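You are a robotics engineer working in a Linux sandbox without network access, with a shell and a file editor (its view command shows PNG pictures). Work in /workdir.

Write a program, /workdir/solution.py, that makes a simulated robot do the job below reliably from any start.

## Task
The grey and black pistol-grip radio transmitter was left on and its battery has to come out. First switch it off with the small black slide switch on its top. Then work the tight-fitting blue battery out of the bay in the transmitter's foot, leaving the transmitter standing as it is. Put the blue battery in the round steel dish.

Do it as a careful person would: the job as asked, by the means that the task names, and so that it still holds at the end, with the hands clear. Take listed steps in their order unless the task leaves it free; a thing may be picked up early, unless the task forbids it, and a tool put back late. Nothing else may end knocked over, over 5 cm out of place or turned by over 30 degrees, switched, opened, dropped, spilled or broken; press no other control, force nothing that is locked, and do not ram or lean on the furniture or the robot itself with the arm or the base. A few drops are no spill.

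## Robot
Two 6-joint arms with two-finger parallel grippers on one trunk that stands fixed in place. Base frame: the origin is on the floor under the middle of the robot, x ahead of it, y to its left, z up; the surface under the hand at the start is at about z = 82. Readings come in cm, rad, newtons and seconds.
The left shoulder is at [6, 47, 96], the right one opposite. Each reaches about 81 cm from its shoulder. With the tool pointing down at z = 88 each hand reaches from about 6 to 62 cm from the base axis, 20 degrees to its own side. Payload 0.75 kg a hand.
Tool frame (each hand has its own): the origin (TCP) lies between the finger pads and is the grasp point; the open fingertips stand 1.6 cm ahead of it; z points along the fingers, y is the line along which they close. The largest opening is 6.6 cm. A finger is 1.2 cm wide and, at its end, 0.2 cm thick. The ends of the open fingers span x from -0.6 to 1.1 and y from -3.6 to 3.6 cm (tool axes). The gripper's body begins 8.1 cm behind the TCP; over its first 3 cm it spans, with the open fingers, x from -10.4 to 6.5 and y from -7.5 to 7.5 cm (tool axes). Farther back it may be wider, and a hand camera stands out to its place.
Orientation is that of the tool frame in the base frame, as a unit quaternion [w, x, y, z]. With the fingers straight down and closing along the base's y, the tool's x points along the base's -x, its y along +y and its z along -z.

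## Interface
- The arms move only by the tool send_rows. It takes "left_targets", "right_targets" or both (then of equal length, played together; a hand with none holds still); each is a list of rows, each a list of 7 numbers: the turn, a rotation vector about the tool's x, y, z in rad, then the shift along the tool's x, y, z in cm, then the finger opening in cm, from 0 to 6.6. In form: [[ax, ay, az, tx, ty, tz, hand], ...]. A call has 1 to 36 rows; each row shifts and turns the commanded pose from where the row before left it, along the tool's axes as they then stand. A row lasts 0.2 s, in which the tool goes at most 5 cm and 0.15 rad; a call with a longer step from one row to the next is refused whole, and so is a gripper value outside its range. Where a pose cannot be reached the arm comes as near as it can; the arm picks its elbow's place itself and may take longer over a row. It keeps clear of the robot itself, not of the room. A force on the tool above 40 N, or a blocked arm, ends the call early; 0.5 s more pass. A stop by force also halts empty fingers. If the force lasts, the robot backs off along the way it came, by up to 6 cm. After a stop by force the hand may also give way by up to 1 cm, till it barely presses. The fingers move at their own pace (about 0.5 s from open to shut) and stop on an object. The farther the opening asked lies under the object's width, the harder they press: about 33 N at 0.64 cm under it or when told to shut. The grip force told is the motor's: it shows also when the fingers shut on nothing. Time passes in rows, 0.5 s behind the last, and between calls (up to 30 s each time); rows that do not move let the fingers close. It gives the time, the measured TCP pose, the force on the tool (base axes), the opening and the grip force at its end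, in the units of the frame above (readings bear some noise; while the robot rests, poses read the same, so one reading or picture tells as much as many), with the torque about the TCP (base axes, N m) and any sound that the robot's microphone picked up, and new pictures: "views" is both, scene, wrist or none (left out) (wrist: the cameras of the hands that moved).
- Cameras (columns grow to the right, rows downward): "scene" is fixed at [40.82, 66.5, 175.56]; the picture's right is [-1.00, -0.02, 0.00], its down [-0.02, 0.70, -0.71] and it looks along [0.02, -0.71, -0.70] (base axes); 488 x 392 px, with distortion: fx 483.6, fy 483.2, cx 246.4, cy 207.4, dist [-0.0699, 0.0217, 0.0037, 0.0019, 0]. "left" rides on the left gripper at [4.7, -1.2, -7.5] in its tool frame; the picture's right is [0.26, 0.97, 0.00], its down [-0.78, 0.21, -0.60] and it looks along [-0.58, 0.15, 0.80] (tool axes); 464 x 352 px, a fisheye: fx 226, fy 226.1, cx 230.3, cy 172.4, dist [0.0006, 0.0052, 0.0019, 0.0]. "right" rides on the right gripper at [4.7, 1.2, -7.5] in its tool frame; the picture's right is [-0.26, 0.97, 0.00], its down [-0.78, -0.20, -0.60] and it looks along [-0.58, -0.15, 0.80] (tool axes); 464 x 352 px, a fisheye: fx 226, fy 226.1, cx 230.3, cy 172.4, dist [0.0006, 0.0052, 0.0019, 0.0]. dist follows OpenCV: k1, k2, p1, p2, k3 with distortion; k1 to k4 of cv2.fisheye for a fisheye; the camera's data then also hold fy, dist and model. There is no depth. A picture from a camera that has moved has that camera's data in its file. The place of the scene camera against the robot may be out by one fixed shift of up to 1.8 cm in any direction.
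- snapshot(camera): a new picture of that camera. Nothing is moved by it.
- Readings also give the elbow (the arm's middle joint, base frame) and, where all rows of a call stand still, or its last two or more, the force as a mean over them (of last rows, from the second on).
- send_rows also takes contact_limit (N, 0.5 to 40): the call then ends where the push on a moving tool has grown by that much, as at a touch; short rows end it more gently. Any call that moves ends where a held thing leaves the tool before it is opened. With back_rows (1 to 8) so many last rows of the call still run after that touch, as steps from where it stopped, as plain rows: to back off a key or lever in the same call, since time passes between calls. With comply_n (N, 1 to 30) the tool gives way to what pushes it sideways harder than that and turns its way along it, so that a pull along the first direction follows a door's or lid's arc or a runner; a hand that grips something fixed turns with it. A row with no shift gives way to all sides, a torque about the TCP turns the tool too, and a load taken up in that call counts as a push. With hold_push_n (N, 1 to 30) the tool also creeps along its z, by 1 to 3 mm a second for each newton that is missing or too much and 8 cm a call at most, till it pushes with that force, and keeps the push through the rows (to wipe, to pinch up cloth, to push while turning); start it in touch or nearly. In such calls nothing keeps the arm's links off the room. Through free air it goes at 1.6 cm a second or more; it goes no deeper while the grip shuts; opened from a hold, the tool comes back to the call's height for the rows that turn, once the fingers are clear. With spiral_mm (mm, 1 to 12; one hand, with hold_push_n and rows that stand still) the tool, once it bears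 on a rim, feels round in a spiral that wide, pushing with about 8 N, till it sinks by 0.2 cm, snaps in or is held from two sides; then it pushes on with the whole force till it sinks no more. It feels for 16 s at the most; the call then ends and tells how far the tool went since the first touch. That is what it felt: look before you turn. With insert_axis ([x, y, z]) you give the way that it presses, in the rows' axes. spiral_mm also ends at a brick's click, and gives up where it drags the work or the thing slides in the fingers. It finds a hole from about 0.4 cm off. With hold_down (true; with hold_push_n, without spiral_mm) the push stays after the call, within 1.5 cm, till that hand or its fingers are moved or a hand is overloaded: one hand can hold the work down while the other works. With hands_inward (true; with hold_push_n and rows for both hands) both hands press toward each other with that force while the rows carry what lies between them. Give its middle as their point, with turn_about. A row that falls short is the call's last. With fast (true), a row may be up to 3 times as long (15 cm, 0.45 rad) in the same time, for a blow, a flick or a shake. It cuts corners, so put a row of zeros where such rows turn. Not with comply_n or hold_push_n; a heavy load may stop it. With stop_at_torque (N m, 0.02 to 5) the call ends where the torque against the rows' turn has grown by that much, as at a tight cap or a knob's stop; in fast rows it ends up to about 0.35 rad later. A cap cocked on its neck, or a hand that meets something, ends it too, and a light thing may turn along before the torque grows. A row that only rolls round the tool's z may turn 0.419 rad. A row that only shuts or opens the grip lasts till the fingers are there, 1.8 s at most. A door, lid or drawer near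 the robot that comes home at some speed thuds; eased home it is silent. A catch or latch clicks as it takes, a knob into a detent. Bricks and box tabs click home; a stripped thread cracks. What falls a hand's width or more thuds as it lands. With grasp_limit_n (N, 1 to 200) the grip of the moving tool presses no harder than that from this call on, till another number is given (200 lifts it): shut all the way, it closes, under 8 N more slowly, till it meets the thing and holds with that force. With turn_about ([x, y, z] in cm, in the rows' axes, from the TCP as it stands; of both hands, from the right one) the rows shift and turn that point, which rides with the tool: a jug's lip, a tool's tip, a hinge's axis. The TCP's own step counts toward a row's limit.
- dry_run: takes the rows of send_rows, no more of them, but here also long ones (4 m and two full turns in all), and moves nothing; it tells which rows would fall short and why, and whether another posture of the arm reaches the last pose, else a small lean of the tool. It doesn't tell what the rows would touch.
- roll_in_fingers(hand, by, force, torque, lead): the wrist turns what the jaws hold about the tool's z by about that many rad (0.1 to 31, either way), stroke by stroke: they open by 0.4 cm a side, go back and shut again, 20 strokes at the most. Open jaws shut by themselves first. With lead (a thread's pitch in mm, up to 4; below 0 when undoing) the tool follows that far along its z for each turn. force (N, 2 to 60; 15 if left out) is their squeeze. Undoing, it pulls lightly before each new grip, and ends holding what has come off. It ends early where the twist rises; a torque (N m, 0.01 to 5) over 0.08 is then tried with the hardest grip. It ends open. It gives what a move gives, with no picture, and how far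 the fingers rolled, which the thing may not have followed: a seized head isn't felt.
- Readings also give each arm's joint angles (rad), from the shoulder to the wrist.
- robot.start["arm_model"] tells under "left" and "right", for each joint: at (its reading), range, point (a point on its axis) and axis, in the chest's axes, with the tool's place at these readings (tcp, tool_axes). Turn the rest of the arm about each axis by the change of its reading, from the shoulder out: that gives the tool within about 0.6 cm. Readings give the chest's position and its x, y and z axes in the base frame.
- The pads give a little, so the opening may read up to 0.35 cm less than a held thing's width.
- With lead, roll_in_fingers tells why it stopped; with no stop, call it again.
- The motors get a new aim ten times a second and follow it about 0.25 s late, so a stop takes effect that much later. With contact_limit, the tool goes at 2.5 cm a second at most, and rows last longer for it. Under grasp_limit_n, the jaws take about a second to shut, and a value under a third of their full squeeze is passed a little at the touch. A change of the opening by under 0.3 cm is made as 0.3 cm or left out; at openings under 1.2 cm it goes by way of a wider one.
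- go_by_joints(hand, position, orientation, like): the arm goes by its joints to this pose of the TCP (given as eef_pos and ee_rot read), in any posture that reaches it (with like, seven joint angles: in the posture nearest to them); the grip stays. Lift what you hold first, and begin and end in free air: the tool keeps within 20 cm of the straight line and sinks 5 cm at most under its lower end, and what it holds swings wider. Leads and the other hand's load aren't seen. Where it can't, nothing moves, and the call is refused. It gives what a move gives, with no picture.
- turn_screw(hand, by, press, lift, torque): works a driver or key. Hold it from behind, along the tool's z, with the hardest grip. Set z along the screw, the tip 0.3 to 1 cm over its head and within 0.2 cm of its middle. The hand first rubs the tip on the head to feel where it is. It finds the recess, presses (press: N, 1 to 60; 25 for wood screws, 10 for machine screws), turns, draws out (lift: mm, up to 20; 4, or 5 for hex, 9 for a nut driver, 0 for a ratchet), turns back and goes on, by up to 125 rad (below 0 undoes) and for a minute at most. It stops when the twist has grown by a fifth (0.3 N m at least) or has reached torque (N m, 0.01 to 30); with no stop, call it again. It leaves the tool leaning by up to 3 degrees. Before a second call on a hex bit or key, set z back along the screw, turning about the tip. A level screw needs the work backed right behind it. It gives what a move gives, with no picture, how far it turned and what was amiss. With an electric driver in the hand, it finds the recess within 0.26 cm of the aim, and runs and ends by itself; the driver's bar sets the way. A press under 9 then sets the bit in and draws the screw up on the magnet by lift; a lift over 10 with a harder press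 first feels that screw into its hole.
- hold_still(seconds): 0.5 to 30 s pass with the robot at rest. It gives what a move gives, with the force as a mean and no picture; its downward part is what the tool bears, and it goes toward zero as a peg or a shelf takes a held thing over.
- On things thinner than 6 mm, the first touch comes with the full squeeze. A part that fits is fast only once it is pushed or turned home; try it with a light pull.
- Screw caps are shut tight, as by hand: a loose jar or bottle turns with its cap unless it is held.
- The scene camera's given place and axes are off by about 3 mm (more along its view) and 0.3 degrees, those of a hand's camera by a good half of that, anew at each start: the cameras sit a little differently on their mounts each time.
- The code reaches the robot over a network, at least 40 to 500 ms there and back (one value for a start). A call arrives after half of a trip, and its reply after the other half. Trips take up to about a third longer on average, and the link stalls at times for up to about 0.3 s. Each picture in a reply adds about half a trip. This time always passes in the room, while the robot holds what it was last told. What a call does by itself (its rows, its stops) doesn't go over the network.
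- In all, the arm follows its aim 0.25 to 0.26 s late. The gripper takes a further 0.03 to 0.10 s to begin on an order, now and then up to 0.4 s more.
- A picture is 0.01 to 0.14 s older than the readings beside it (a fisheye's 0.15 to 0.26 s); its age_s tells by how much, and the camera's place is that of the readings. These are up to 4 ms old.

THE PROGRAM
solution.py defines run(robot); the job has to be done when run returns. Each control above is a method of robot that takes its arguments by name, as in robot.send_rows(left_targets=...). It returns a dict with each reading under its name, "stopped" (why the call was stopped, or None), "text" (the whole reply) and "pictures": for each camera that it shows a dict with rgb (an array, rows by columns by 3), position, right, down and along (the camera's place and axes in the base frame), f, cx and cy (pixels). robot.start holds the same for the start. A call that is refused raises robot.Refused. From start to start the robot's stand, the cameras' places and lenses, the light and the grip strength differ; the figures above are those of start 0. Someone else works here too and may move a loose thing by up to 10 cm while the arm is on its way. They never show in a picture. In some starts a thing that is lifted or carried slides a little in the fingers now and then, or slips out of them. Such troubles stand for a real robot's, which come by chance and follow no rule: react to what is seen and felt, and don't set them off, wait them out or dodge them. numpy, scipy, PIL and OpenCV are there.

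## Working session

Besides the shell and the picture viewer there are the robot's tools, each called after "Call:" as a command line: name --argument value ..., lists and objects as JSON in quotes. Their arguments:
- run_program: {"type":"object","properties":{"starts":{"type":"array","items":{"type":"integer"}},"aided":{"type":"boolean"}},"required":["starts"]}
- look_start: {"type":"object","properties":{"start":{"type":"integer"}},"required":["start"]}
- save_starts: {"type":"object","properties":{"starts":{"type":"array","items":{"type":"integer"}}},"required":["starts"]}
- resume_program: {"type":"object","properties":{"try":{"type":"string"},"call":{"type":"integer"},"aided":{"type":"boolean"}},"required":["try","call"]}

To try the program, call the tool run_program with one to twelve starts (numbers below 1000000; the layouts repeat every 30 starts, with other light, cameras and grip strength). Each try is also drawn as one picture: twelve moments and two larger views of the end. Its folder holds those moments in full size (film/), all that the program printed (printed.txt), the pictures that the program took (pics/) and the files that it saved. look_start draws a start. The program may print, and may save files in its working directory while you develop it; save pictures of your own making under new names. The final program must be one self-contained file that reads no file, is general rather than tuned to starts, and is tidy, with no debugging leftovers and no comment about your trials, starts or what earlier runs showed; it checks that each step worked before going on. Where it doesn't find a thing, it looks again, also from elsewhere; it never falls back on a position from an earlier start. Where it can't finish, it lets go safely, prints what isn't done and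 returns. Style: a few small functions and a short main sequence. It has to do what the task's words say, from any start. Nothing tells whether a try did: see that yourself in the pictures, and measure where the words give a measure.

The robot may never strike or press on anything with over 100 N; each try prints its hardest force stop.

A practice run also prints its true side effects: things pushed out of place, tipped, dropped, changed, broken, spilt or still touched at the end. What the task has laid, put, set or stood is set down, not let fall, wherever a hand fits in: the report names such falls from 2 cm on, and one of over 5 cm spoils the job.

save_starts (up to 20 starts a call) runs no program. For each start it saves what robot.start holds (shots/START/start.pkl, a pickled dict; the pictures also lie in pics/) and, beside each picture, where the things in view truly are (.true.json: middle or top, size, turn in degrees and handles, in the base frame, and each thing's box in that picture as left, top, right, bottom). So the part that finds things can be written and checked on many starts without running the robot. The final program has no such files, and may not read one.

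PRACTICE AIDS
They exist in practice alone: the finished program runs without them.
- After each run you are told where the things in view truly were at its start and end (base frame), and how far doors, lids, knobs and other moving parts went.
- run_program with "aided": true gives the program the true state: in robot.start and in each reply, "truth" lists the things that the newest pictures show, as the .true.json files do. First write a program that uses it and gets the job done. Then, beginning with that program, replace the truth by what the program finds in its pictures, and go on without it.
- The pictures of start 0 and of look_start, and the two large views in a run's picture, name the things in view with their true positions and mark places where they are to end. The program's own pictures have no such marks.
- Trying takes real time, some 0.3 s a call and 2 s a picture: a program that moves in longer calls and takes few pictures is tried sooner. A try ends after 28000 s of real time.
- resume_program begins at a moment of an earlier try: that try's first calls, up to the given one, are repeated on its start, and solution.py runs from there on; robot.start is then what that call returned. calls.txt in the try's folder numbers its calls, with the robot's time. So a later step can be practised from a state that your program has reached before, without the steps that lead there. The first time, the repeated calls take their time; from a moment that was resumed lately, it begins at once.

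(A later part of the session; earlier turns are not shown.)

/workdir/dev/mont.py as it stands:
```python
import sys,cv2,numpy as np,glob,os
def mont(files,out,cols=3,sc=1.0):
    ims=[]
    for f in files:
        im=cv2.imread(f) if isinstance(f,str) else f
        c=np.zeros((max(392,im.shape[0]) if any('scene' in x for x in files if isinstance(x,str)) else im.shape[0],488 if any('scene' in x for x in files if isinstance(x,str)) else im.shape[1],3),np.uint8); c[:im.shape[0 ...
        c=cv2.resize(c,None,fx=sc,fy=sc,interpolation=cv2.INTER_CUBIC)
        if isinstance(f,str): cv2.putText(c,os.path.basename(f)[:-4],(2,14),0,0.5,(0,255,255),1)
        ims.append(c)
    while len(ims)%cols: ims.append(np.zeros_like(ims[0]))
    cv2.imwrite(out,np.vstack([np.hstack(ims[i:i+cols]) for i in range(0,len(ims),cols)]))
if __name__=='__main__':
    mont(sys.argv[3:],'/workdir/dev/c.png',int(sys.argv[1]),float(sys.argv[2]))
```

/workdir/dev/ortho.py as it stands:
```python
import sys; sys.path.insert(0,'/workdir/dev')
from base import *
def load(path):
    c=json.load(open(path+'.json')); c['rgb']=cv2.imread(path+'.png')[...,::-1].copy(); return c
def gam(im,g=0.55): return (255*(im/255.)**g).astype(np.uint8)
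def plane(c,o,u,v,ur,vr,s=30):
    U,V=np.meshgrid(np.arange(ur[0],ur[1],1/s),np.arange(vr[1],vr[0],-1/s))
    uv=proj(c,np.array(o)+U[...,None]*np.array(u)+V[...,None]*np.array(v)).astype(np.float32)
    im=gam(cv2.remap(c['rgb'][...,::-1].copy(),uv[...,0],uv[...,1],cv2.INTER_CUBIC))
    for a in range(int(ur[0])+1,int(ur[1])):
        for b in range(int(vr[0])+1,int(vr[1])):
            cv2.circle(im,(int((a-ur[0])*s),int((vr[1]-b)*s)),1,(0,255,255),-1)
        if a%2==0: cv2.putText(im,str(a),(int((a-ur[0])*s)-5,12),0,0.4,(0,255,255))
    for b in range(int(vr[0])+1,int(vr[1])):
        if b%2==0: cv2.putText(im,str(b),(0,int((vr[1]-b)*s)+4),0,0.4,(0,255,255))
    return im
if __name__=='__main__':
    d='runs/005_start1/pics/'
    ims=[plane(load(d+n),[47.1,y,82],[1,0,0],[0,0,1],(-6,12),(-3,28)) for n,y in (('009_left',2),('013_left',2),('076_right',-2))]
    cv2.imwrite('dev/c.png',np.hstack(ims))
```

```bash
cd /workdir && ls dev runs && cat dev/base.py dev/harness.py dev/e4.py
```

```text
dev:
base.py
c.png
coll.py
crop.py
e1.py
e2.py
e3.py
e4.py
harness.py
lst.py
m0.png
m1.png
m2.png
m3.png
mont.py
ortho.py
poses.pkl
shape.pkl
t1.py
t2.py
t3.py
t4.py
t5.py
t6.py
t7.py
t8.py
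t9.py
tour2.py
vis.py

runs:
002_start1
004_start1
005_start1
006_start0
006_start10
006_start11
006_start12
006_start2
006_start3
006_start4
006_start5
006_start6
006_start7
006_start8
006_start9
007_start0
007_start9
import numpy as np, cv2, pickle, json, time
from scipy.spatial.transform import Rotation as Rot
np.set_printoptions(precision=2,suppress=True,linewidth=200)
def unit(v):
    v=np.asarray(v,float); return v/np.linalg.norm(v)
def q2R(q): return Rot.from_quat([q[1],q[2],q[3],q[0]]).as_matrix()
def R2q(R):
    x,y,z,w=Rot.from_matrix(R).as_quat(); return [float(w),float(x),float(y),float(z)]
def tool_R(yaw,pitch,roll=0):
    "heading yaw (deg), pitch below the horizontal (deg), roll about tool z; roll 0: the fisheye is underneath"
    a=np.radians(pitch)
    z=np.array([np.cos(a),0,-np.sin(a)]); y=np.array([0,1.,0]); x=np.cross(y,z)
    return Rot.from_euler('z',yaw,degrees=True).as_matrix()@np.c_[x,y,z]@Rot.from_euler('z',roll,degrees=True).as_matrix()
class Kin:
    def __init__(s,start,hand):
        m=start['arm_model'][hand]; s.at=np.array(m['at']); s.rng=np.array(m['range']); c=np.array(start['chest position'])
        s.pt=np.array(m['point'])+c; s.ax=np.array(m['axis']); s.tcp=np.array(m['tcp'])+c; s.R0=Rot.from_matrix(np.array(m['tool_axes']).T).as_matrix()
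        s.idx=[0,1,3,4,5,6]
    def fk(s,q,full=False):
        R=np.eye(3); t=np.zeros(3); P=[];A=[]
        for i in s.idx:
            P.append(R@s.pt[i]+t);A.append(R@s.ax[i])
            Ri=Rot.from_rotvec(unit(s.ax[i])*(q[i]-s.at[i])).as_matrix()
            t=t+R@(s.pt[i]-Ri@s.pt[i]); R=R@Ri
        if full: return R@s.tcp+t,R@s.R0,np.array(P),np.array(A)
        return R@s.tcp+t,R@s.R0
    def ik(s,p,R,q0=None,n=100):
        q=np.array(s.at if q0 is None else q0,float)
        for k in range(n):
            pp,RR,P,A=s.fk(q,True)
            e=np.r_[(p-pp)/20,Rot.from_matrix(R@RR.T).as_rotvec()]
            if np.linalg.norm(e)<1e-4: break
            J=np.vstack([np.cross(A,pp-P).T/20,A.T])
            d=np.linalg.solve(J.T@J+1e-3*np.eye(6),J.T@e); d*=min(1,0.3/np.abs(d).max())
            q[s.idx]+=d; q=np.clip(q,s.rng[:,0],s.rng[:,1])
        return q,np.linalg.norm(e)
    def all_ik(s,p,R):
        out=[]
        for f in (0,1.5,-1.5,3,-3):
          for w in (1,-1):
            for r in (0,2,-2):
                q0=s.at.copy(); q0[4]=f;q0[5]=w;q0[6]=r
                q,e=s.ik(p,R,q0,60)
                if e<1e-3 and not any(np.abs(q-o).max()<0.05 for o in out): out.append(q)
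        return out
CAM={'left':(np.array([4.7,-1.2,-7.5]),np.array([[0.26,0.97,0],[-0.78,0.21,-0.60],[-0.58,0.15,0.80]]).T),
     'right':(np.array([4.7,1.2,-7.5]),np.array([[-0.26,0.97,0],[-0.78,-0.20,-0.60],[-0.58,-0.15,0.80]]).T)}
def camR(c): return np.c_[c['right'],c['down'],c['along']]
def proj_cam(c,X):
    X=np.asarray(X,float); d=c['dist']
    if c['model']=='fisheye':
        r=np.hypot(X[...,0],X[...,1])+1e-12; th=np.arctan2(r,X[...,2]); t2=th*th
        k=th*(1+t2*(d[0]+t2*(d[1]+t2*(d[2]+t2*d[3]))))/r
        u,v=X[...,0]*k,X[...,1]*k
    else:
        x,y=X[...,0]/X[...,2],X[...,1]/X[...,2]; r2=x*x+y*y
        k=1+r2*(d[0]+r2*(d[1]+r2*d[4]))
        u=x*k+2*d[2]*x*y+d[3]*(r2+2*x*x); v=y*k+d[2]*(r2+2*y*y)+2*d[3]*x*y
    return np.stack([c['f']*u+c['cx'],c['fy']*v+c['cy']],-1)
def proj(c,P): return proj_cam(c,(np.asarray(P,float)-np.array(c['position']))@camR(c))
def ray_cam(c,uv):
    uv=np.asarray(uv,float).reshape(-1,1,2); K=np.array([[c['f'],0,c['cx']],[0,c['fy'],c['cy']],[0,0,1]])
    if c['model']=='fisheye':
        x=(uv[:,0]-[c['cx'],c['cy']])/[c['f'],c['fy']]; td=np.hypot(*x.T)+1e-12; th=td.copy(); d=c['dist']
        for _ in range(8):
            t2=th*th; th=td/(1+t2*(d[0]+t2*(d[1]+t2*(d[2]+t2*d[3]))))
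        return np.c_[x*(np.sin(th)/td)[:,None],np.cos(th)]
    x=cv2.undistortPoints(uv,K,np.array(c['dist'],float))[:,0]; r=np.c_[x,np.ones(len(x))]
    return r/np.linalg.norm(r,axis=1)[:,None]
def ray(c,uv): return ray_cam(c,uv)@camR(c).T
LOG=[]
class Dev:
    def __init__(s,robot):
        s.r=robot; s.last=robot.start
        st=robot.start if 'arm_model' in robot.start else pickle.load(open('/workdir/shots/1/start.pkl','rb'))
        s.K={h:Kin(st,h) for h in ('left','right')}
        s.cmd={h:(np.array(s.last[h+'_eef_pos'],float),q2R(s.last[h+'_ee_rot'])) for h in ('left','right')}
        s.gap={h:6.6 for h in ('left','right')}
    def pose(s,h): return np.array(s.last[h+'_eef_pos'],float),q2R(s.last[h+'_ee_rot'])
    def send(s,h,poses,tag='',gap=None,**kw):
        if gap is not None: s.gap[h]=gap
        for i in range(0,len(poses),36):
            rows=[]; p,R=s.cmd[h]
            for p1,R1 in poses[i:i+36]:
                rows.append([*map(float,Rot.from_matrix(R.T@R1).as_rotvec()),*map(float,R.T@(p1-p)),s.gap[h]]); p,R=p1,R1
            s.last=s.r.send_rows(**{h+'_targets':rows},**kw); s.cmd[h]=(p,R)
            pm,Rm=s.pose(h)
            print(tag,h,'t',s.last['time_s'],'cmd',p,'err',pm-p,np.degrees(Rot.from_matrix(Rm@R.T).as_rotvec()),'F',s.last[h+'_ft_force'],'gap',s.last[h+'_finger_gap'],s.last[h+'_grasp_force'],'q',s.last[h+'_joint angles'],'stop',s.last['stopped'])
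            LOG.append((tag,h,s.last,p,R))
            if s.last['stopped']: print(s.last['text']); break
        return s.last
    def joint(s,h,p,R,tag='',**kw):
        K=s.K[h]; q0,_=K.ik(*s.cmd[h],s.last[h+'_joint angles'])
        sol=[q for q in K.all_ik(np.array(p,float),R) if q[5]>0]
        q1=min(sol,key=lambda q:np.abs(q-q0).sum())
        n=1
        while True:
            P=[K.fk(q0+(q1-q0)*k/n) for k in range(n+1)]
            if all(np.linalg.norm(a[0]-b[0])<3.5 and Rot.from_matrix(a[1].T@b[1]).magnitude()<0.13 for a,b in zip(P,P[1:])): break
            n+=1
        return s.send(h,P[1:],tag,**kw)
    def line(s,h,p,R=None,tag='',step=2.5,**kw):
        p0,R0=s.cmd[h]; R=R0 if R is None else R; p=np.array(p,float)
        rv=Rot.from_matrix(R0.T@R).as_rotvec(); n=int(max(np.linalg.norm(p-p0)/step,np.linalg.norm(rv)/0.13))+1
        return s.send(h,[(p0+(p-p0)*k/n,R0@Rot.from_rotvec(rv*k/n).as_matrix()) for k in range(1,n+1)],tag,**kw)
    def snap(s,cam,tag):
        r=s.r.snapshot(camera=cam); LOG.append((tag,cam,r,None,None)); return r
    def save(s): pickle.dump(LOG,open('log.pkl','wb'))
def run(robot):
    d=Dev(robot); h='left'; K=d.K[h]; b=np.array([52.1,-5,82])
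    q=K.at
    for p,a in (([-18,20,24],(-10,50,0)),([-12,1,12],(0,25,0))):
        R=tool_R(*a); p=b+p
        q=min([x for x in K.all_ik(p,R) if x[5]>0],key=lambda x:np.abs(x-q).sum())
        d.last=robot.go_by_joints(hand=h,position=list(map(float,p)),orientation=R2q(R),like=list(map(float,q)))
    d.cmd[h]=(p,R); q0=q.copy()
    def step(dq,tag):
        p,R=d.cmd[h]; p1,R1=K.fk(q0+np.radians(dq))
        d.last=robot.send_rows(left_targets=[[*map(float,Rot.from_matrix(R.T@R1).as_rotvec()),*map(float,R.T@(p1-p)),6.6]]); d.cmd[h]=(p1,R1)
        qm=K.ik(*d.pose(h),q0)[0]
        LOG.append((tag,dq.copy(),np.degrees(qm-q0),np.degrees(d.last['left_joint angles']-q0),d.last))
    dq=np.zeros(7)
    for j,s,n in ((1,.4,9),(3,.3,7),(0,.15,5),(4,.4,6),(5,.3,5),(6,.3,5)):
        for k in [-1]*n+[0,0]+[1]*n+[0]:
            dq[j]+=k*s; step(dq,j)
    print(d.last['text'])
    d.save()
```

```bash
cd /workdir && cat dev/vis.py dev/t8.py dev/coll.py
```

```text
import sys; sys.path.insert(0,'/workdir/dev')
from base import *
from ortho import load,gam
from scipy.spatial import ConvexHull
def ring(x0,x1,y,r,z,n=4):
    a=np.linspace(0,np.pi/2,n)
    return np.array([[x+sx*r*(c-1),sy*(y+r*(s-1)),z] for x,sx in ((x0,-1),(x1,1)) for sy in (-1,1) for c,s in zip(np.cos(a),np.sin(a))])
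def prism(prof,y0,y1): return np.array([[x,y,z] for x,z in prof for y in (y0,y1)])
def box(x0,x1,y0,y1,z0,z1): return prism([(x0,z0),(x0,z1),(x1,z0),(x1,z1)],y0,y1)
def circle(x,z,r,n=20): return [(x+r*np.cos(a),z+r*np.sin(a)) for a in np.arange(n)*2*np.pi/n]
P0=dict(fx0=-3.3,fx1=8.7,fy=4.2,fr=1.0,ft=0.25,fz=2.3,fc=0.3,bx=2.85,by=1.3,bz=3.0,br=0.3,
  c0=2.7,c1=6.7,c2=1.9,c3=5.7,cy=1.5,cc=0.8,cd=0.6,hy=2.55,hc=0.35,h0=-3.65,h0z=14,h1=-2.3,hb=12.6,h2=7.8,h3=9.25,h3z=14,h4=9.0,h5=-2.7,ht=19.2,hr=0.3,
  wx=5.85,wz=16,wr=2.6,w0=-5.1,w1=-3.4,ax=7.6,ay=0.6,ar0=0.42,ar1=0.33,kx=0.6,kl=0.55,kw=0.5,kt=20.3,p0=-1.4,p1=1.4,pw=0.75,l0=-2.4,l1=2.2,lz0=15.6,lz1=17.8,t0=-0.7,t1=-1.2,tz=9.2,tm=10.8,tw=0.6,tt=0.2)
def shape(p):
    p=type('p',(),p); c=p.hc
    outer=[(p.h0,p.h0z),(p.h1,p.hb),(p.h2,p.hb),(p.h3,p.h3z),(p.h4,p.ht-p.hr),(p.h4-p.hr,p.ht),(p.h5+p.hr,p.ht),(p.h5,p.ht-p.hr)]
    inner=[(p.h0+c,p.h0z+.4*c),(p.h1+.4*c,p.hb+c),(p.h2-.4*c,p.hb+c),(p.h3-c,p.h3z+.4*c),(p.h4-c,p.ht-c),(p.h5+c,p.ht-c)]
    col=lambda a,b,z:[[x,s*y,z] for s in (1,-1) for x,y in ((a,p.cy-p.cd),(a+p.cc,p.cy),(b-p.cc,p.cy),(b,p.cy-p.cd))]
    r=p.br
    return dict(
     foot=np.vstack([ring(p.fx0,p.fx1,p.fy,p.fr,0),ring(p.fx0+p.ft,p.fx1-p.ft,p.fy-p.ft,p.fr,p.fz),ring(p.fx0+p.ft+p.fc,p.fx1-p.ft-p.fc,p.fy-p.ft-p.fc,p.fr-p.fc,2.6)]),
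     bay=box(-p.bx,p.bx,-p.by,p.by,2.6,p.bz),
     battery=np.vstack([ring(-2.6,2.6,1.05,r,p.bz,3),ring(-2.6,2.6,1.05,r,4-r,3),ring(-2.6+.3*r,2.6-.3*r,1.05-.3*r,.7*r,4-.3*r,3),ring(-2.6+r,2.6-r,1.05-r,0.01,4,2)]),
     column=np.array(col(p.c0,p.c1,2.6)+col(p.c2,p.c3,p.hb)),
     head=np.vstack([prism(outer,c-p.hy,p.hy-c),prism(inner,-p.hy,p.hy)]),
     wheel=prism(circle(p.wx,p.wz,p.wr),p.w0,p.w1),
     aerial=np.array([[x,y,z] for z,r in ((p.ht,p.ar0),(26.2,p.ar1)) for x,y in circle(p.ax,p.ay,r,10)]),
     knob=box(p.kx-p.kl,p.kx+p.kl,-p.kw,p.kw,p.ht,p.kt),
     plate=box(p.p0,p.p1,-p.pw,p.pw,p.ht,p.ht+.06),
     lcd=box(p.l0,p.l1,-p.hy-.05,-p.hy,p.lz0,p.lz1),
     trig1=prism([(p.t0-p.tt,p.hb),(p.t0+p.tt,p.hb),(p.t0-p.tt,p.tm),(p.t0+p.tt,p.tm)],-p.tw,p.tw),
     trig2=prism([(p.t1-p.tt,p.tz),(p.t1+p.tt,p.tz),(p.t0-p.tt,p.tm),(p.t0+p.tt,p.tm)],-p.tw,p.tw))
def fingers(gap):
    out=[]
    for s in (1,-1):
        out.append(np.array([[x,s*(gap/2+y),z] for x,y,z in [(-.8,-.15,1.8),(.9,-.15,1.8),(-.8,.45,1.8),(.9,.45,1.8),(-1.6,-.15,-6.5),(2.2,-.15,-6.5),(-1.6,4.2,-6.5),(2.2,4.2,-6.5),(-1.2,3.2,-3),(1.8,3.2,-3)]]))
    return out
def planes(V): return np.unique(ConvexHull(V).equations.round(5),axis=0)
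def hidden(E,eye,P,slack=0.15):
    D=P-eye; L=np.linalg.norm(D,axis=1); den=D@E[:,:3].T; num=-(E[:,:3]@eye+E[:,3])
    with np.errstate(all='ignore'): t=num/den
    tin=np.where(den<0,t,0).max(1); tout=np.where(den>0,t,9).min(1)
    return (tin<tout)&(tin<1-slack/L)
def outline(parts,eye,f,block=(),step=3.0):
    P=[];M=[];N=[]
    for k,(name,V) in enumerate(parts.items()):
        D=V-eye; w=unit(D.mean(0)); u=unit(np.cross(w,[.3,.5,.8])); v=np.cross(w,u)
        idx=ConvexHull(np.c_[D@u,D@v]/np.maximum(D@w,1e-2)[:,None]).vertices
        A=D[idx];B=np.roll(A,-1,0); m=np.cross(B,A); s=np.linalg.norm(m,axis=1); m/=s[:,None]
        ang=np.arctan2(s,(A*B).sum(1))*f; cum=np.r_[0,np.cumsum(ang)]; t=np.arange(step/2,cum[-1],step); j=np.searchsorted(cum,t)-1
        a=((t-cum[j])/ang[j])[:,None]; P.append(eye+A[j]*(1-a)+B[j]*a); M.append(m[j]); N+=[name]*len(t)
    P=np.vstack(P);M=np.vstack(M);N=np.array(N); ok=np.ones(len(P),bool)
    for name,V in parts.items(): ok&=(N==name)|~hidden(planes(V),eye,P)
    for V in block: ok&=~hidden(planes(V),eye,P)
    return P[ok],M[ok],N[ok]
def tool_of(c,hand):
    p,R=CAM[hand]; R=Rot.from_matrix(R).as_matrix(); Rt=camR(c)@R.T; return np.array(c['position'])-Rt@p,Rt
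def draw(c,parts,R,t,block=(),sc=3,extra=None):
    eye=(np.array(c['position'])-t)@R
    P,M,N=outline(parts,eye,c['f'],[(V-t)@R for V in block],2.0)
    im=cv2.resize(gam(c['rgb'][...,::-1],0.7),None,fx=sc,fy=sc,interpolation=cv2.INTER_CUBIC)
    for u in proj(c,P@R.T+t): cv2.circle(im,tuple(((u+.5)*sc-.5).round().astype(int)),1,(0,255,255),-1)
    return im
def profiles(c,img,uv,n,reach):
    s=np.arange(-reach-1,reach+1.01,0.5); tang=n[:,::-1]*[1,-1]
    acc=0
    for a in (-2,0,2):
        g=(uv[:,None]+s[None,:,None]*n[:,None]+a*tang[:,None]).astype(np.float32)
        acc=acc+cv2.remap(img,g[...,0],g[...,1],cv2.INTER_LINEAR,borderMode=cv2.BORDER_REPLICATE)
    return (acc[:,4:]-acc[:,:-4])/(cv2.GaussianBlur(acc,(0,1),10,borderType=cv2.BORDER_REPLICATE)[:,2:-2].mean(2,keepdims=True)+60)
def prep(c): return cv2.GaussianBlur(c['rgb'].astype(np.float32),(0,0),0.6)
def measure(c,img,parts,R,t,block,reach):
    eye=(np.array(c['position'])-t)@R
    P,M,N=outline(parts,eye,c['f'],[(V-t)@R for V in block])
    P=P@R.T+t; M=M@R.T; uv=proj(c,P); d=(proj(c,P+0.01*M)-uv)/0.01
    tg=(proj(c,P+0.01*np.cross(M,(P-c['position'])/np.linalg.norm(P-c['position'],axis=1)[:,None]))-uv); tg/=np.linalg.norm(tg,axis=1)[:,None]
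    n=tg[:,::-1]*[1,-1]; k=(n*d).sum(1); n*=np.sign(k)[:,None]; k=np.abs(k)
    h,w=img.shape[:2]; ok=(uv[:,0]>4)&(uv[:,0]<w-5)&(uv[:,1]>4)&(uv[:,1]<h-5)&(np.hypot(*(uv-[c['cx'],c['cy']]).T)<(235 if c['model']=='fisheye' else 999))
    P,M,N,uv,n,k=P[ok],M[ok],N[ok],uv[ok],n[ok],k[ok]
    G=profiles(c,img,uv,n,reach); g=np.linalg.norm(G,axis=2)
    blue=np.maximum(G[...,0]-G[...,2],0)
    g=np.where((N=='battery')[:,None],blue*0.7,g)
    return P,M,N,k,g
def peaks(g,reach,sig):
    s=np.arange(-reach,reach+.01,.5); L=g*g/(g*g+0.15**2)
    pk=np.zeros_like(g,bool); pk[:,1:-1]=(g[:,1:-1]>=g[:,:-2])&(g[:,1:-1]>g[:,2:])
    W=pk*L*np.exp(-s**2/2/sig**2); j=np.clip(W.argmax(1),1,len(s)-2); i=np.arange(len(g))
    a,b,cc=g[i,j-1],g[i,j],g[i,j+1]; off=np.clip(0.5*(a-cc)/np.minimum(a-2*b+cc,-1e-6),-1,1)*.5
    return s[j]+off,W[i,j]
def fit(c,parts,R,t,pivot,sig_r,sig_t,block=(),rounds=2):
    img=prep(c); rng=np.random.default_rng(0); S=np.r_[[sig_r]*3,[sig_t]*3] if np.isscalar(sig_r) else np.r_[sig_r,sig_t]; x=np.zeros(6); R0,t0=R,t
    def at(x):
        dR=Rot.from_rotvec(x[:3]).as_matrix(); return dR@R0,pivot+dR@(t0-pivot)+x[3:]
    for rnd in range(rounds):
        reach=40 if rnd==0 else 20
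        P,M,N,k,g=measure(c,img,parts,*at(x),block,reach)
        J=np.c_[np.cross(P-pivot-x[3:],M),M]*k[:,None]; wt=np.where(N=='battery',3.,1.)
        L=g*g/(g*g+0.15**2)*wt[:,None]; mean=np.zeros(6); C=np.diag(S**2)*(1 if rnd==0 else .2)
        for blur in ((5,4,3,2.5,2,1.5,1) if rnd==0 else (3,2,1.5,1)):
            Lb=cv2.GaussianBlur(cv2.dilate(L,np.ones((1,int(2*blur)*2-1))),(0,1),blur); Lb[:,[0,-1]]=Lb.mean(1)[:,None]
            D=rng.multivariate_normal(mean,C,2000); j=np.clip((D@J.T+reach)*2+.5,0,L.shape[1]-1).astype(int)
            sc=Lb[np.arange(len(L)),j].sum(1)-0.002*wt.sum()*(((D+x)/S)**2).sum(1)
            e=D[np.argsort(-sc)[:60]]; mean=e.mean(0); C=np.cov(e.T)*1.5
        x=x+mean
    for sig in (3,2,1.5,1.2,1.2):
        P,M,N,k,g=measure(c,img,parts,*at(x),block,6)
        J=np.c_[np.cross(P-pivot-x[3:],M),M]*k[:,None]; s,w=peaks(g,6,sig)
        H=J.T@(J*w[:,None])/4+np.diag(1/S**2); x=x+np.linalg.solve(H,J.T@(w*s)/4-x/S**2)
    return *at(x),w.mean(),x
from vis import *
import vis
from mont import mont
F0=dict(a0=-0.35,a1=0.85,t0=0.25,b0=-0.9,b1=1.3,t1=2.0,u1=2.0,g=0.0)
def fshape(p,gap=6.6):
    p=type('p',(),p)
    return {f'f{s}':np.array([[x,s*(gap/2+p.g+y),z] for x,y,z in [(p.a0,0,1.6),(p.a1,0,1.6),(p.a0,p.t0,1.6),(p.a1,p.t0,1.6),(p.b0,0,-2),(p.b1,0,-2),(p.b0,p.u1,-2),(p.b1,p.t1,-2)]]) for s in (1,-1)}
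G={}
for s in (0,2,3,4,5,6,7,8,9,10,11,12):
    L=pickle.load(open(f'runs/006_start{s}/log.pkl','rb')); last=None
    for tag,h,r,p,R in L:
        if p is not None: last=r; continue
        if h=='scene': continue
        c=r['pictures'][h]; tp,tR=tool_of(c,h)
        st=pickle.load(open(f'shots/{s}/start.pkl','rb')); c0=st['pictures'][h]; R0=q2R(st[h+'_ee_rot'])
        c=dict(c,position=(c0['position']-st[h+'_eef_pos'])@R0,right=c0['right']@R0,down=c0['down']@R0,along=c0['along']@R0)
        G.setdefault((s,h),[]).append((c,prep(c),tag))
om=vis.measure
def meas(c,img,parts,R,t,block,reach):
    P,M,N,k,g=om(c,img,parts,R,t,block,reach); ok=((P-t)@R)[:,2]>-1.7
    return P[ok],M[ok],N[ok],k[ok],g[ok]
vis.measure=meas
P=dict(F0); keys=list(P); nk=len(keys)
off={}
for it in range(12):
    parts=fshape(P); dp=[fshape({**P,k:P[k]+0.01}) for k in keys]
    if it in (0,5,11):
        for key in G:
            r=[fit(c,parts,np.eye(3),np.zeros(3),np.zeros(3),1e-4,0.25,rounds=1) for c,_,_ in G[key]]
            off[key]=np.median([x[1] for x in r],0)
            if it==11: print(key,off[key],'sd',np.std([x[1] for x in r],0),np.array([x[2] for x in r]),G[key][0][0]['position']-off[key])
    H=np.zeros((nk+3*len(G),)*2); b=np.zeros(len(H)); tot=[]
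    for i,key in enumerate(G):
      for c,img,_ in G[key]:
        t=off[key]; Pt,M,N,k,g=meas(c,img,parts,np.eye(3),t,(),8); s,w=peaks(g,8,3 if it<6 else 1.3)
        J=np.zeros((len(s),len(H)))
        for name in set(N):
            m=N==name; base=(M[m]@parts[name].T); wv=np.exp((base-base.max(1,keepdims=True))/0.01)
            wv=wv/(np.linalg.norm((Pt[m]-t)[:,None]-parts[name][None],axis=2)+1e-3); wv/=wv.sum(1,keepdims=True)
            for j in range(nk): J[m,j]=((M[m]@(dp[j][name]-parts[name]).T)*wv).sum(1)/0.01
        J[:,nk+3*i:nk+3*i+3]=M; J*=k[:,None]
        H+=J.T@(J*w[:,None])/4; b+=J.T@(w*s)/4; tot.append((w.mean(),np.sqrt((w*s*s).sum()/w.sum())))
    pr=np.r_[[1/.5**2]*nk,[1/.17**2]*(3*len(G))]
    b-=pr*np.r_[[P[k]-F0[k] for k in keys],np.ravel([off[k] for k in G])]
    x=np.linalg.solve(H+np.diag(pr),b)
    for j,k in enumerate(keys): P[k]+=x[j]
    for i,key in enumerate(G): off[key]=off[key]+x[nk+3*i:nk+3*i+3]
print(np.mean(tot,0),{k:round(float(v),2) for k,v in P.items()},np.mean(list(off.values()),0),np.std(list(off.values()),0))
mont([draw(G[k][j][0],fshape(P),np.eye(3),off[k],(),2)[150:550,100:830] for k,j in (((0,'left'),0),((3,'left'),3),((4,'right'),1),((9,'left'),5))],'dev/c.png',2,1)
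def boxpts(x,y,z,st=1.0):
    g=[np.linspace(a,b,max(2,int((b-a)/st)+1)) for a,b in (x,y,z)]
    return np.stack(np.meshgrid(*g),-1).reshape(-1,3)
def grip_pts(gap=6.6):
    P=[boxpts((-2,3),(-7.5,7.5),(-12,-8.1),1.5),boxpts((3,6.5),(-3,3),(-10,-6.5),1.5),boxpts((-10.4,-6),(-2.2,2.2),(-13,-9.6),1.5),boxpts((-2.5,2.5),(-3,3),(-20,-12),2)]
    for z in np.arange(-8,1.7,0.8):
        k=(1.6-z)/9.6
        for sg in (1,-1): P.append(boxpts((-0.6-1.2*k,1.1+1.2*k),sorted((sg*gap/2,sg*(gap/2+0.25+3.3*min(1,k*1.5)))),(z,z+0.01),0.8))
    return np.vstack(P)
# rough transmitter boxes about the battery's middle (z absolute)
BOX={'foot':((-3,8.6),(-3.6,3.6),(82,84.6)),'grip':((2.7,7.2),(-1.6,1.6),(84.6,95)),'head':((-3.7,9.3),(-2.7,2.7),(94.6,101.2)),'ant':((7.2,8.4),(-.5,.5),(101,108.2)),
     'wheel':((3,8.6),(-5.8,-2.7),(95.2,100.8)),'trig':((-1.5,0),(-.6,.6),(91,95)),'knob':((0,1.2),(-.6,.6),(101,102.4)),'dish':((-6,6),(12,24),(82,84.5)),'table':((-25,60),(-100,60),(70,82)),'car':((11,30),(-60,-25),(82,91)),'car2':((4,30),(-60,-34),(82,89)),'bottle':((10,20),(35,52),(82,99))}
def clear(p,R,b,gap=6.6):
    P=grip_pts(gap)@R.T+p-[b[0],b[1],0]; out={}
    for k,bx in BOX.items():
        bx=np.array(bx); d=np.maximum(bx[:,0]-P,P-bx[:,1]); out[k]=(np.linalg.norm(np.maximum(d,0),axis=1)+np.minimum(d.max(1),0)).min()
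    return out
```

```bash
cd /workdir && cat > dev/t10.py <<'E'
import sys; sys.path.insert(0,'dev')
from base import *
for s in (0,9):
    L=pickle.load(open(f'runs/007_start{s}/log.pkl','rb'))
    print('start',s)
    for j in (1,3,0,4,5,6):
        rows=[x for x in L if x[0]==j]
        print(' j',j,'cmd ',np.array([r[1][j] for r in rows]))
        print('     pose',np.array([r[2][j] for r in rows]))
        print('     read',np.array([r[3][j] for r in rows]))
print(L[-1][4]['text'])
print([x[4]['time_s'] for x in L[:5]])
E
python3 dev/t10.py
```

```text
start 0
 j 1 cmd  [-0.4 -0.8 -1.2 -1.6 -2.  -2.4 -2.8 -3.2 -3.6 -3.6 -3.6 -3.2 -2.8 -2.4 -2.  -1.6 -1.2 -0.8 -0.4 -0.  -0. ]
     pose [ 0.22  0.28  0.38  0.2   0.18  0.23  0.09 -0.37 -0.63 -0.63 -0.9  -0.91 -0.89 -0.96 -0.89 -1.01 -0.82 -0.22  0.18  0.16  0.27]
     read [ 0.21  0.21  0.21  0.21  0.21  0.21  0.1  -0.36 -0.71 -0.71 -0.88 -0.88 -0.88 -0.88 -0.88 -0.88 -0.76 -0.31  0.1   0.21  0.21]
 j 3 cmd  [-0.3 -0.6 -0.9 -1.2 -1.5 -1.8 -2.1 -2.1 -2.1 -1.8 -1.5 -1.2 -0.9 -0.6 -0.3  0.   0. ]
     pose [ 0.37  0.06 -0.39 -0.71 -0.86 -1.11 -1.81 -2.04 -1.93 -1.91 -1.51 -1.04 -0.83 -0.2   0.04  0.1   0.1 ]
     read [ 0.49  0.09 -0.31 -0.71 -0.83 -1.29 -1.8  -1.92 -1.92 -1.8  -1.4  -1.12 -0.89 -0.08  0.09  0.09  0.09]
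 j 0 cmd  [-0.15 -0.3  -0.45 -0.6  -0.75 -0.75 -0.75 -0.6  -0.45 -0.3  -0.15  0.    0.  ]
     pose [ 0.02 -0.21 -0.34 -0.55 -0.58 -0.59 -0.61 -0.61 -0.6  -0.4  -0.36 -0.23 -0.21]
     read [ 0.01 -0.16 -0.39 -0.56 -0.56 -0.56 -0.56 -0.56 -0.56 -0.39 -0.39 -0.16 -0.16]
 j 4 cmd  [-0.4 -0.8 -1.2 -1.6 -2.  -2.4 -2.4 -2.4 -2.  -1.6 -1.2 -0.8 -0.4 -0.  -0. ]
     pose [ 0.27 -0.03 -0.49 -1.25 -1.74 -1.98 -1.98 -1.98 -1.98 -1.39 -1.46 -0.81 -0.6   0.04  0.05]
     read [ 0.26 -0.14 -0.43 -1.23 -1.63 -2.03 -2.03 -2.03 -2.03 -1.46 -1.46 -0.66 -0.66 -0.03 -0.03]
 j 5 cmd  [-0.3 -0.6 -0.9 -1.2 -1.5 -1.5 -1.5 -1.2 -0.9 -0.6 -0.3  0.   0. ]
     pose [-0.21 -0.38 -0.43 -0.87 -1.35 -1.35 -1.35 -1.53 -1.32 -1.08 -0.73 -0.11 -0.11]
     read [-0.1  -0.33 -0.5  -0.91 -1.31 -1.31 -1.31 -1.42 -1.31 -1.13 -0.85 -0.22 -0.1 ]
 j 6 cmd  [-0.3 -0.6 -0.9 -1.2 -1.5 -1.5 -1.5 -1.2 -0.9 -0.6 -0.3  0.   0. ]
     pose [ 0.11 -0.23 -0.65 -0.68 -1.28 -1.16 -1.18 -1.18 -1.12 -0.37 -0.38  0.02  0.05]
     read [ 0.12 -0.28 -0.57 -0.68 -1.14 -1.14 -1.14 -1.14 -1.14 -0.39 -0.39  0.01  0.12]
start 9
 j 1 cmd  [-0.4 -0.8 -1.2 -1.6 -2.  -2.4 -2.8 -3.2 -3.6 -3.6 -3.6 -3.2 -2.8 -2.4 -2.  -1.6 -1.2 -0.8 -0.4 -0.  -0. ]
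     pose [ 0.45  0.39  0.44  0.43  0.38  0.41  0.17 -0.27 -0.75 -0.71 -0.8  -0.85 -0.88 -0.92 -0.88 -0.98 -0.9  -0.45  0.1   0.46  0.41]
     read [ 0.47  0.47  0.47  0.47  0.47  0.36  0.13 -0.27 -0.67 -0.73 -0.73 -0.85 -0.85 -0.85 -0.85 -0.85 -0.85 -0.44  0.13  0.47  0.47]
 j 3 cmd  [-0.3 -0.6 -0.9 -1.2 -1.5 -1.8 -2.1 -2.1 -2.1 -1.8 -1.5 -1.2 -0.9 -0.6 -0.3  0.   0. ]
     pose [ 0.1   0.06 -0.49 -0.71 -0.76 -0.96 -1.39 -1.35 -1.5  -1.61 -1.42 -1.25 -1.13 -0.02 -0.13 -0.02  0.19]
     read [ 0.05 -0.06 -0.46 -0.52 -0.86 -0.92 -1.44 -1.55 -1.55 -1.61 -1.44 -1.32 -1.26 -0.12 -0.12 -0.06  0.05]
 j 0 cmd  [-0.15 -0.3  -0.45 -0.6  -0.75 -0.75 -0.75 -0.6  -0.45 -0.3  -0.15  0.    0.  ]
     pose [-0.07 -0.26 -0.4  -0.5  -0.72 -0.73 -0.74 -0.75 -0.68 -0.46 -0.3  -0.14 -0.12]
     read [-0.09 -0.26 -0.37 -0.49 -0.66 -0.77 -0.77 -0.77 -0.66 -0.49 -0.26 -0.14 -0.09]
 j 4 cmd  [-0.4 -0.8 -1.2 -1.6 -2.  -2.4 -2.4 -2.4 -2.  -1.6 -1.2 -0.8 -0.4 -0.  -0. ]
     pose [ 0.   -0.64 -0.58 -0.97 -1.53 -1.96 -2.17 -2.18 -2.14 -1.73 -0.87 -0.83 -0.2  -0.19 -0.01]
     read [ 0.03 -0.43 -0.43 -0.94 -1.57 -2.03 -2.15 -2.15 -2.15 -1.75 -0.94 -0.83 -0.14 -0.03 -0.03]
 j 5 cmd  [-0.3 -0.6 -0.9 -1.2 -1.5 -1.5 -1.5 -1.2 -0.9 -0.6 -0.3  0.   0. ]
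     pose [-0.12 -0.39 -0.62 -1.09 -1.24 -1.24 -1.25 -1.39 -1.31 -0.87 -0.57 -0.4  -0.38]
     read [-0.09 -0.32 -0.6  -0.89 -1.23 -1.23 -1.23 -1.23 -1.29 -0.89 -0.6  -0.43 -0.43]
 j 6 cmd  [-0.3 -0.6 -0.9 -1.2 -1.5 -1.5 -1.5 -1.2 -0.9 -0.6 -0.3  0.   0. ]
     pose [-0.02 -0.6  -0.64 -0.9  -1.16 -1.36 -1.3  -1.39 -1.34 -0.61 -0.5  -0.21 -0.02]
     read [-0.06 -0.57 -0.57 -0.86 -1.26 -1.26 -1.26 -1.26 -1.26 -0.57 -0.57 -0.06 -0.06]
time_s: 112.6
left_eef_pos: [40.05, -3.78, 92.53]
left_ee_rot: [0.532, 0.007, 0.847, 0.01]
left_ft_force: [-3.0, 9.4, -0.2]
left_mean force: [-2.18, 9.84, 0.05]
left_torque: [-0.13, 0.05, -0.42]
left_finger_gap: 6.61
left_grasp_force: 0.1
left_joint angles: [1.265, 0.801, 0.0, 1.157, -1.23, 1.152, 1.791]
left_elbow: [13.69, 22.51, 112.61]
right_eef_pos: [30.09, -46.96, 115.81]
right_ee_rot: [-0.003, -0.002, 1.0, 0.0]
right_ft_force: [-0.5, -0.4, -0.3]
right_mean force: [0.12, -0.2, -0.04]
right_torque: [-0.03, -0.03, 0.04]
right_finger_gap: 6.61
right_grasp_force: 0.0
right_joint angles: [0.002, -0.335, 0.0, 1.583, 0.0, 1.901, -0.003]
right_elbow: [1.82, -47.0, 126.31]
left joints allow a turn about the tool's z of: [4.712, -1.222]
chest position: [-0.01, -0.01, 95.98]
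chest axes: [[1.0, 0.0, 0.0], [0.0, 1.0, 0.0], [0.0, 0.0, 1.0]]
[6.0, 7.2, 8.4, 9.6, 10.7]
```

```bash
cd /workdir && cat shots/1/pics/000_scene.true.json | python3 -c "
import json,sys
for t in json.load(sys.stdin) if True else []:
    print(t) if any(k in str(t) for k in ('battery','dish','transmitter','switch')) else None
" | cut -c1-400; python3 - <<'E'
import pickle,sys
sys.path.insert(0,'dev')
from base import *
st=pickle.load(open('shots/1/start.pkl','rb'))
print({k:v for k,v in st['pictures']['left'].items() if k!='rgb'})
print(st['arm_model']['left'])
E
cat dev/t9.py; cat dev/ortho.py dev/mont.py
```

```text
{'position': array([ 25.46,  45.69, 123.35]), 'right': array([-0.26,  0.97,  0.  ]), 'down': array([0.78, 0.21, 0.59]), 'along': array([ 0.57,  0.15, -0.81]), 'f': 226.0, 'cx': 230.3, 'cy': 172.4, 'fy': 226.1, 'dist': array([0.  , 0.01, 0.  , 0.  ]), 'model': 'fisheye', 'age_s': 0.231}
{'at': [-0.00087, -0.33563, 0.0, 1.58528, -0.00105, 1.90049, -0.00017], 'range': [[-3.05433, 3.05433], [-1.81514, 1.22173], [0.0, 0.0], [0.03491, 3.10669], [-3.05433, 3.05433], [-1.8326, 2.19911], [-3.05433, 3.05433]], 'point': [[6.0, 47.0, -4.8], [6.0, 47.0, 0.0], [6.0, 47.0, 0.0], [1.74, 47.0, 30.29], [20.72, 47.01, 36.6], [30.21, 47.02, 39.75], [30.12, 47.03, 29.28]], 'axis': [[0.0, 0.0, -1.0], [-0.0009, 1.0, 0.0], [0.0, 0.0, 0.0], [-0.0009, 1.0, 0.0], [-0.9489, -0.0008, -0.3155], [-0.0012, 1.0, 0.0009], [0.0087, -0.0009, 1.0]], 'slides': [False, False, False, False, False, False, False], 'tcp': [30.05, 47.04, 19.78], 'tool_axes': [[-1.0, -0.0018, 0.0079], [-0.0018, 1.0, 0.0009], [-0.0079, 0.0009, -1.0]]}
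from vis import *
from ortho import plane
from mont import mont
s,h=12,'left'
L=pickle.load(open(f'runs/006_start{s}/log.pkl','rb'))
st=pickle.load(open(f'shots/{s}/start.pkl','rb')); c0=st['pictures'][h]; R0=q2R(st[h+'_ee_rot'])
ims=[]
for tag in ('sw_near','dish_near'):
    c=[l for l in L if l[0]==tag and l[3] is None][0][2]['pictures'][h]
    c=dict(c,position=np.array([4.7,-1.2,-7.47]),right=c0['right']@R0,down=c0['down']@R0,along=c0['along']@R0)
    ims.append(plane(c,[0,3.3,0],[0,0,1],[1,0,0],(-9,3),(-4,5),60))
mont(ims,'dev/c.png',2,1)
P,_=pickle.load(open('dev/shape.pkl','rb')); P.update(by=1.45,bz=2.9); parts=shape(P)
for s in (0,2,3,4,5,6,7,8,9,10,11,12):
    L=pickle.load(open(f'runs/006_start{s}/log.pkl','rb'))
    b=np.array([x for x in json.load(open(f'shots/{s}/pics/000_scene.true.json'))['things'] if x['name']=='transmitter battery'][0]['centre']); b[2]=82
    line=''
    for tag,h,r,p,R in L:
        if p is not None or h=='scene' or 'dish' in tag: continue
        c=r['pictures'][h]; tp,tR=tool_of(c,h); block=[V@tR.T+tp for V in fingers(6.6)]
        R,t,q,x=fit(c,parts,np.eye(3),b,tp,0.07,1.2,block)
        line+='|%.2f %3.0f%3.0f%3.0f %4.1f %4.1f %4.1f'%(q,*np.degrees(-x[:3]@tR),*-x[3:])
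    print('%2d'%s,line)
import sys; sys.path.insert(0,'/workdir/dev')
from base import *
def load(path):
    c=json.load(open(path+'.json')); c['rgb']=cv2.imread(path+'.png')[...,::-1].copy(); return c
def gam(im,g=0.55): return (255*(im/255.)**g).astype(np.uint8)
def plane(c,o,u,v,ur,vr,s=30):
    U,V=np.meshgrid(np.arange(ur[0],ur[1],1/s),np.arange(vr[1],vr[0],-1/s))
    uv=proj(c,np.array(o)+U[...,None]*np.array(u)+V[...,None]*np.array(v)).astype(np.float32)
    im=gam(cv2.remap(c['rgb'][...,::-1].copy(),uv[...,0],uv[...,1],cv2.INTER_CUBIC))
    for a in range(int(ur[0])+1,int(ur[1])):
        for b in range(int(vr[0])+1,int(vr[1])):
            cv2.circle(im,(int((a-ur[0])*s),int((vr[1]-b)*s)),1,(0,255,255),-1)
        if a%2==0: cv2.putText(im,str(a),(int((a-ur[0])*s)-5,12),0,0.4,(0,255,255))
    for b in range(int(vr[0])+1,int(vr[1])):
        if b%2==0: cv2.putText(im,str(b),(0,int((vr[1]-b)*s)+4),0,0.4,(0,255,255))
    return im
if __name__=='__main__':
    d='runs/005_start1/pics/'
    ims=[plane(load(d+n),[47.1,y,82],[1,0,0],[0,0,1],(-6,12),(-3,28)) for n,y in (('009_left',2),('013_left',2),('076_right',-2))]
    cv2.imwrite('dev/c.png',np.hstack(ims))
import sys,cv2,numpy as np,glob,os
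def mont(files,out,cols=3,sc=1.0):
    ims=[]
    for f in files:
        im=cv2.imread(f) if isinstance(f,str) else f
        c=np.zeros((max(392,im.shape[0]) if any('scene' in x for x in files if isinstance(x,str)) else im.shape[0],488 if any('scene' in x for x in files if isinstance(x,str)) else im.shape[1],3),np.uint8); c[:im.shape[0],:im.shape[1]]=im
        c=cv2.resize(c,None,fx=sc,fy=sc,interpolation=cv2.INTER_CUBIC)
        if isinstance(f,str): cv2.putText(c,os.path.basename(f)[:-4],(2,14),0,0.5,(0,255,255),1)
        ims.append(c)
    while len(ims)%cols: ims.append(np.zeros_like(ims[0]))
    cv2.imwrite(out,np.vstack([np.hstack(ims[i:i+cols]) for i in range(0,len(ims),cols)]))
if __name__=='__main__':
    mont(sys.argv[3:],'/workdir/dev/c.png',int(sys.argv[1]),float(sys.argv[2]))
```

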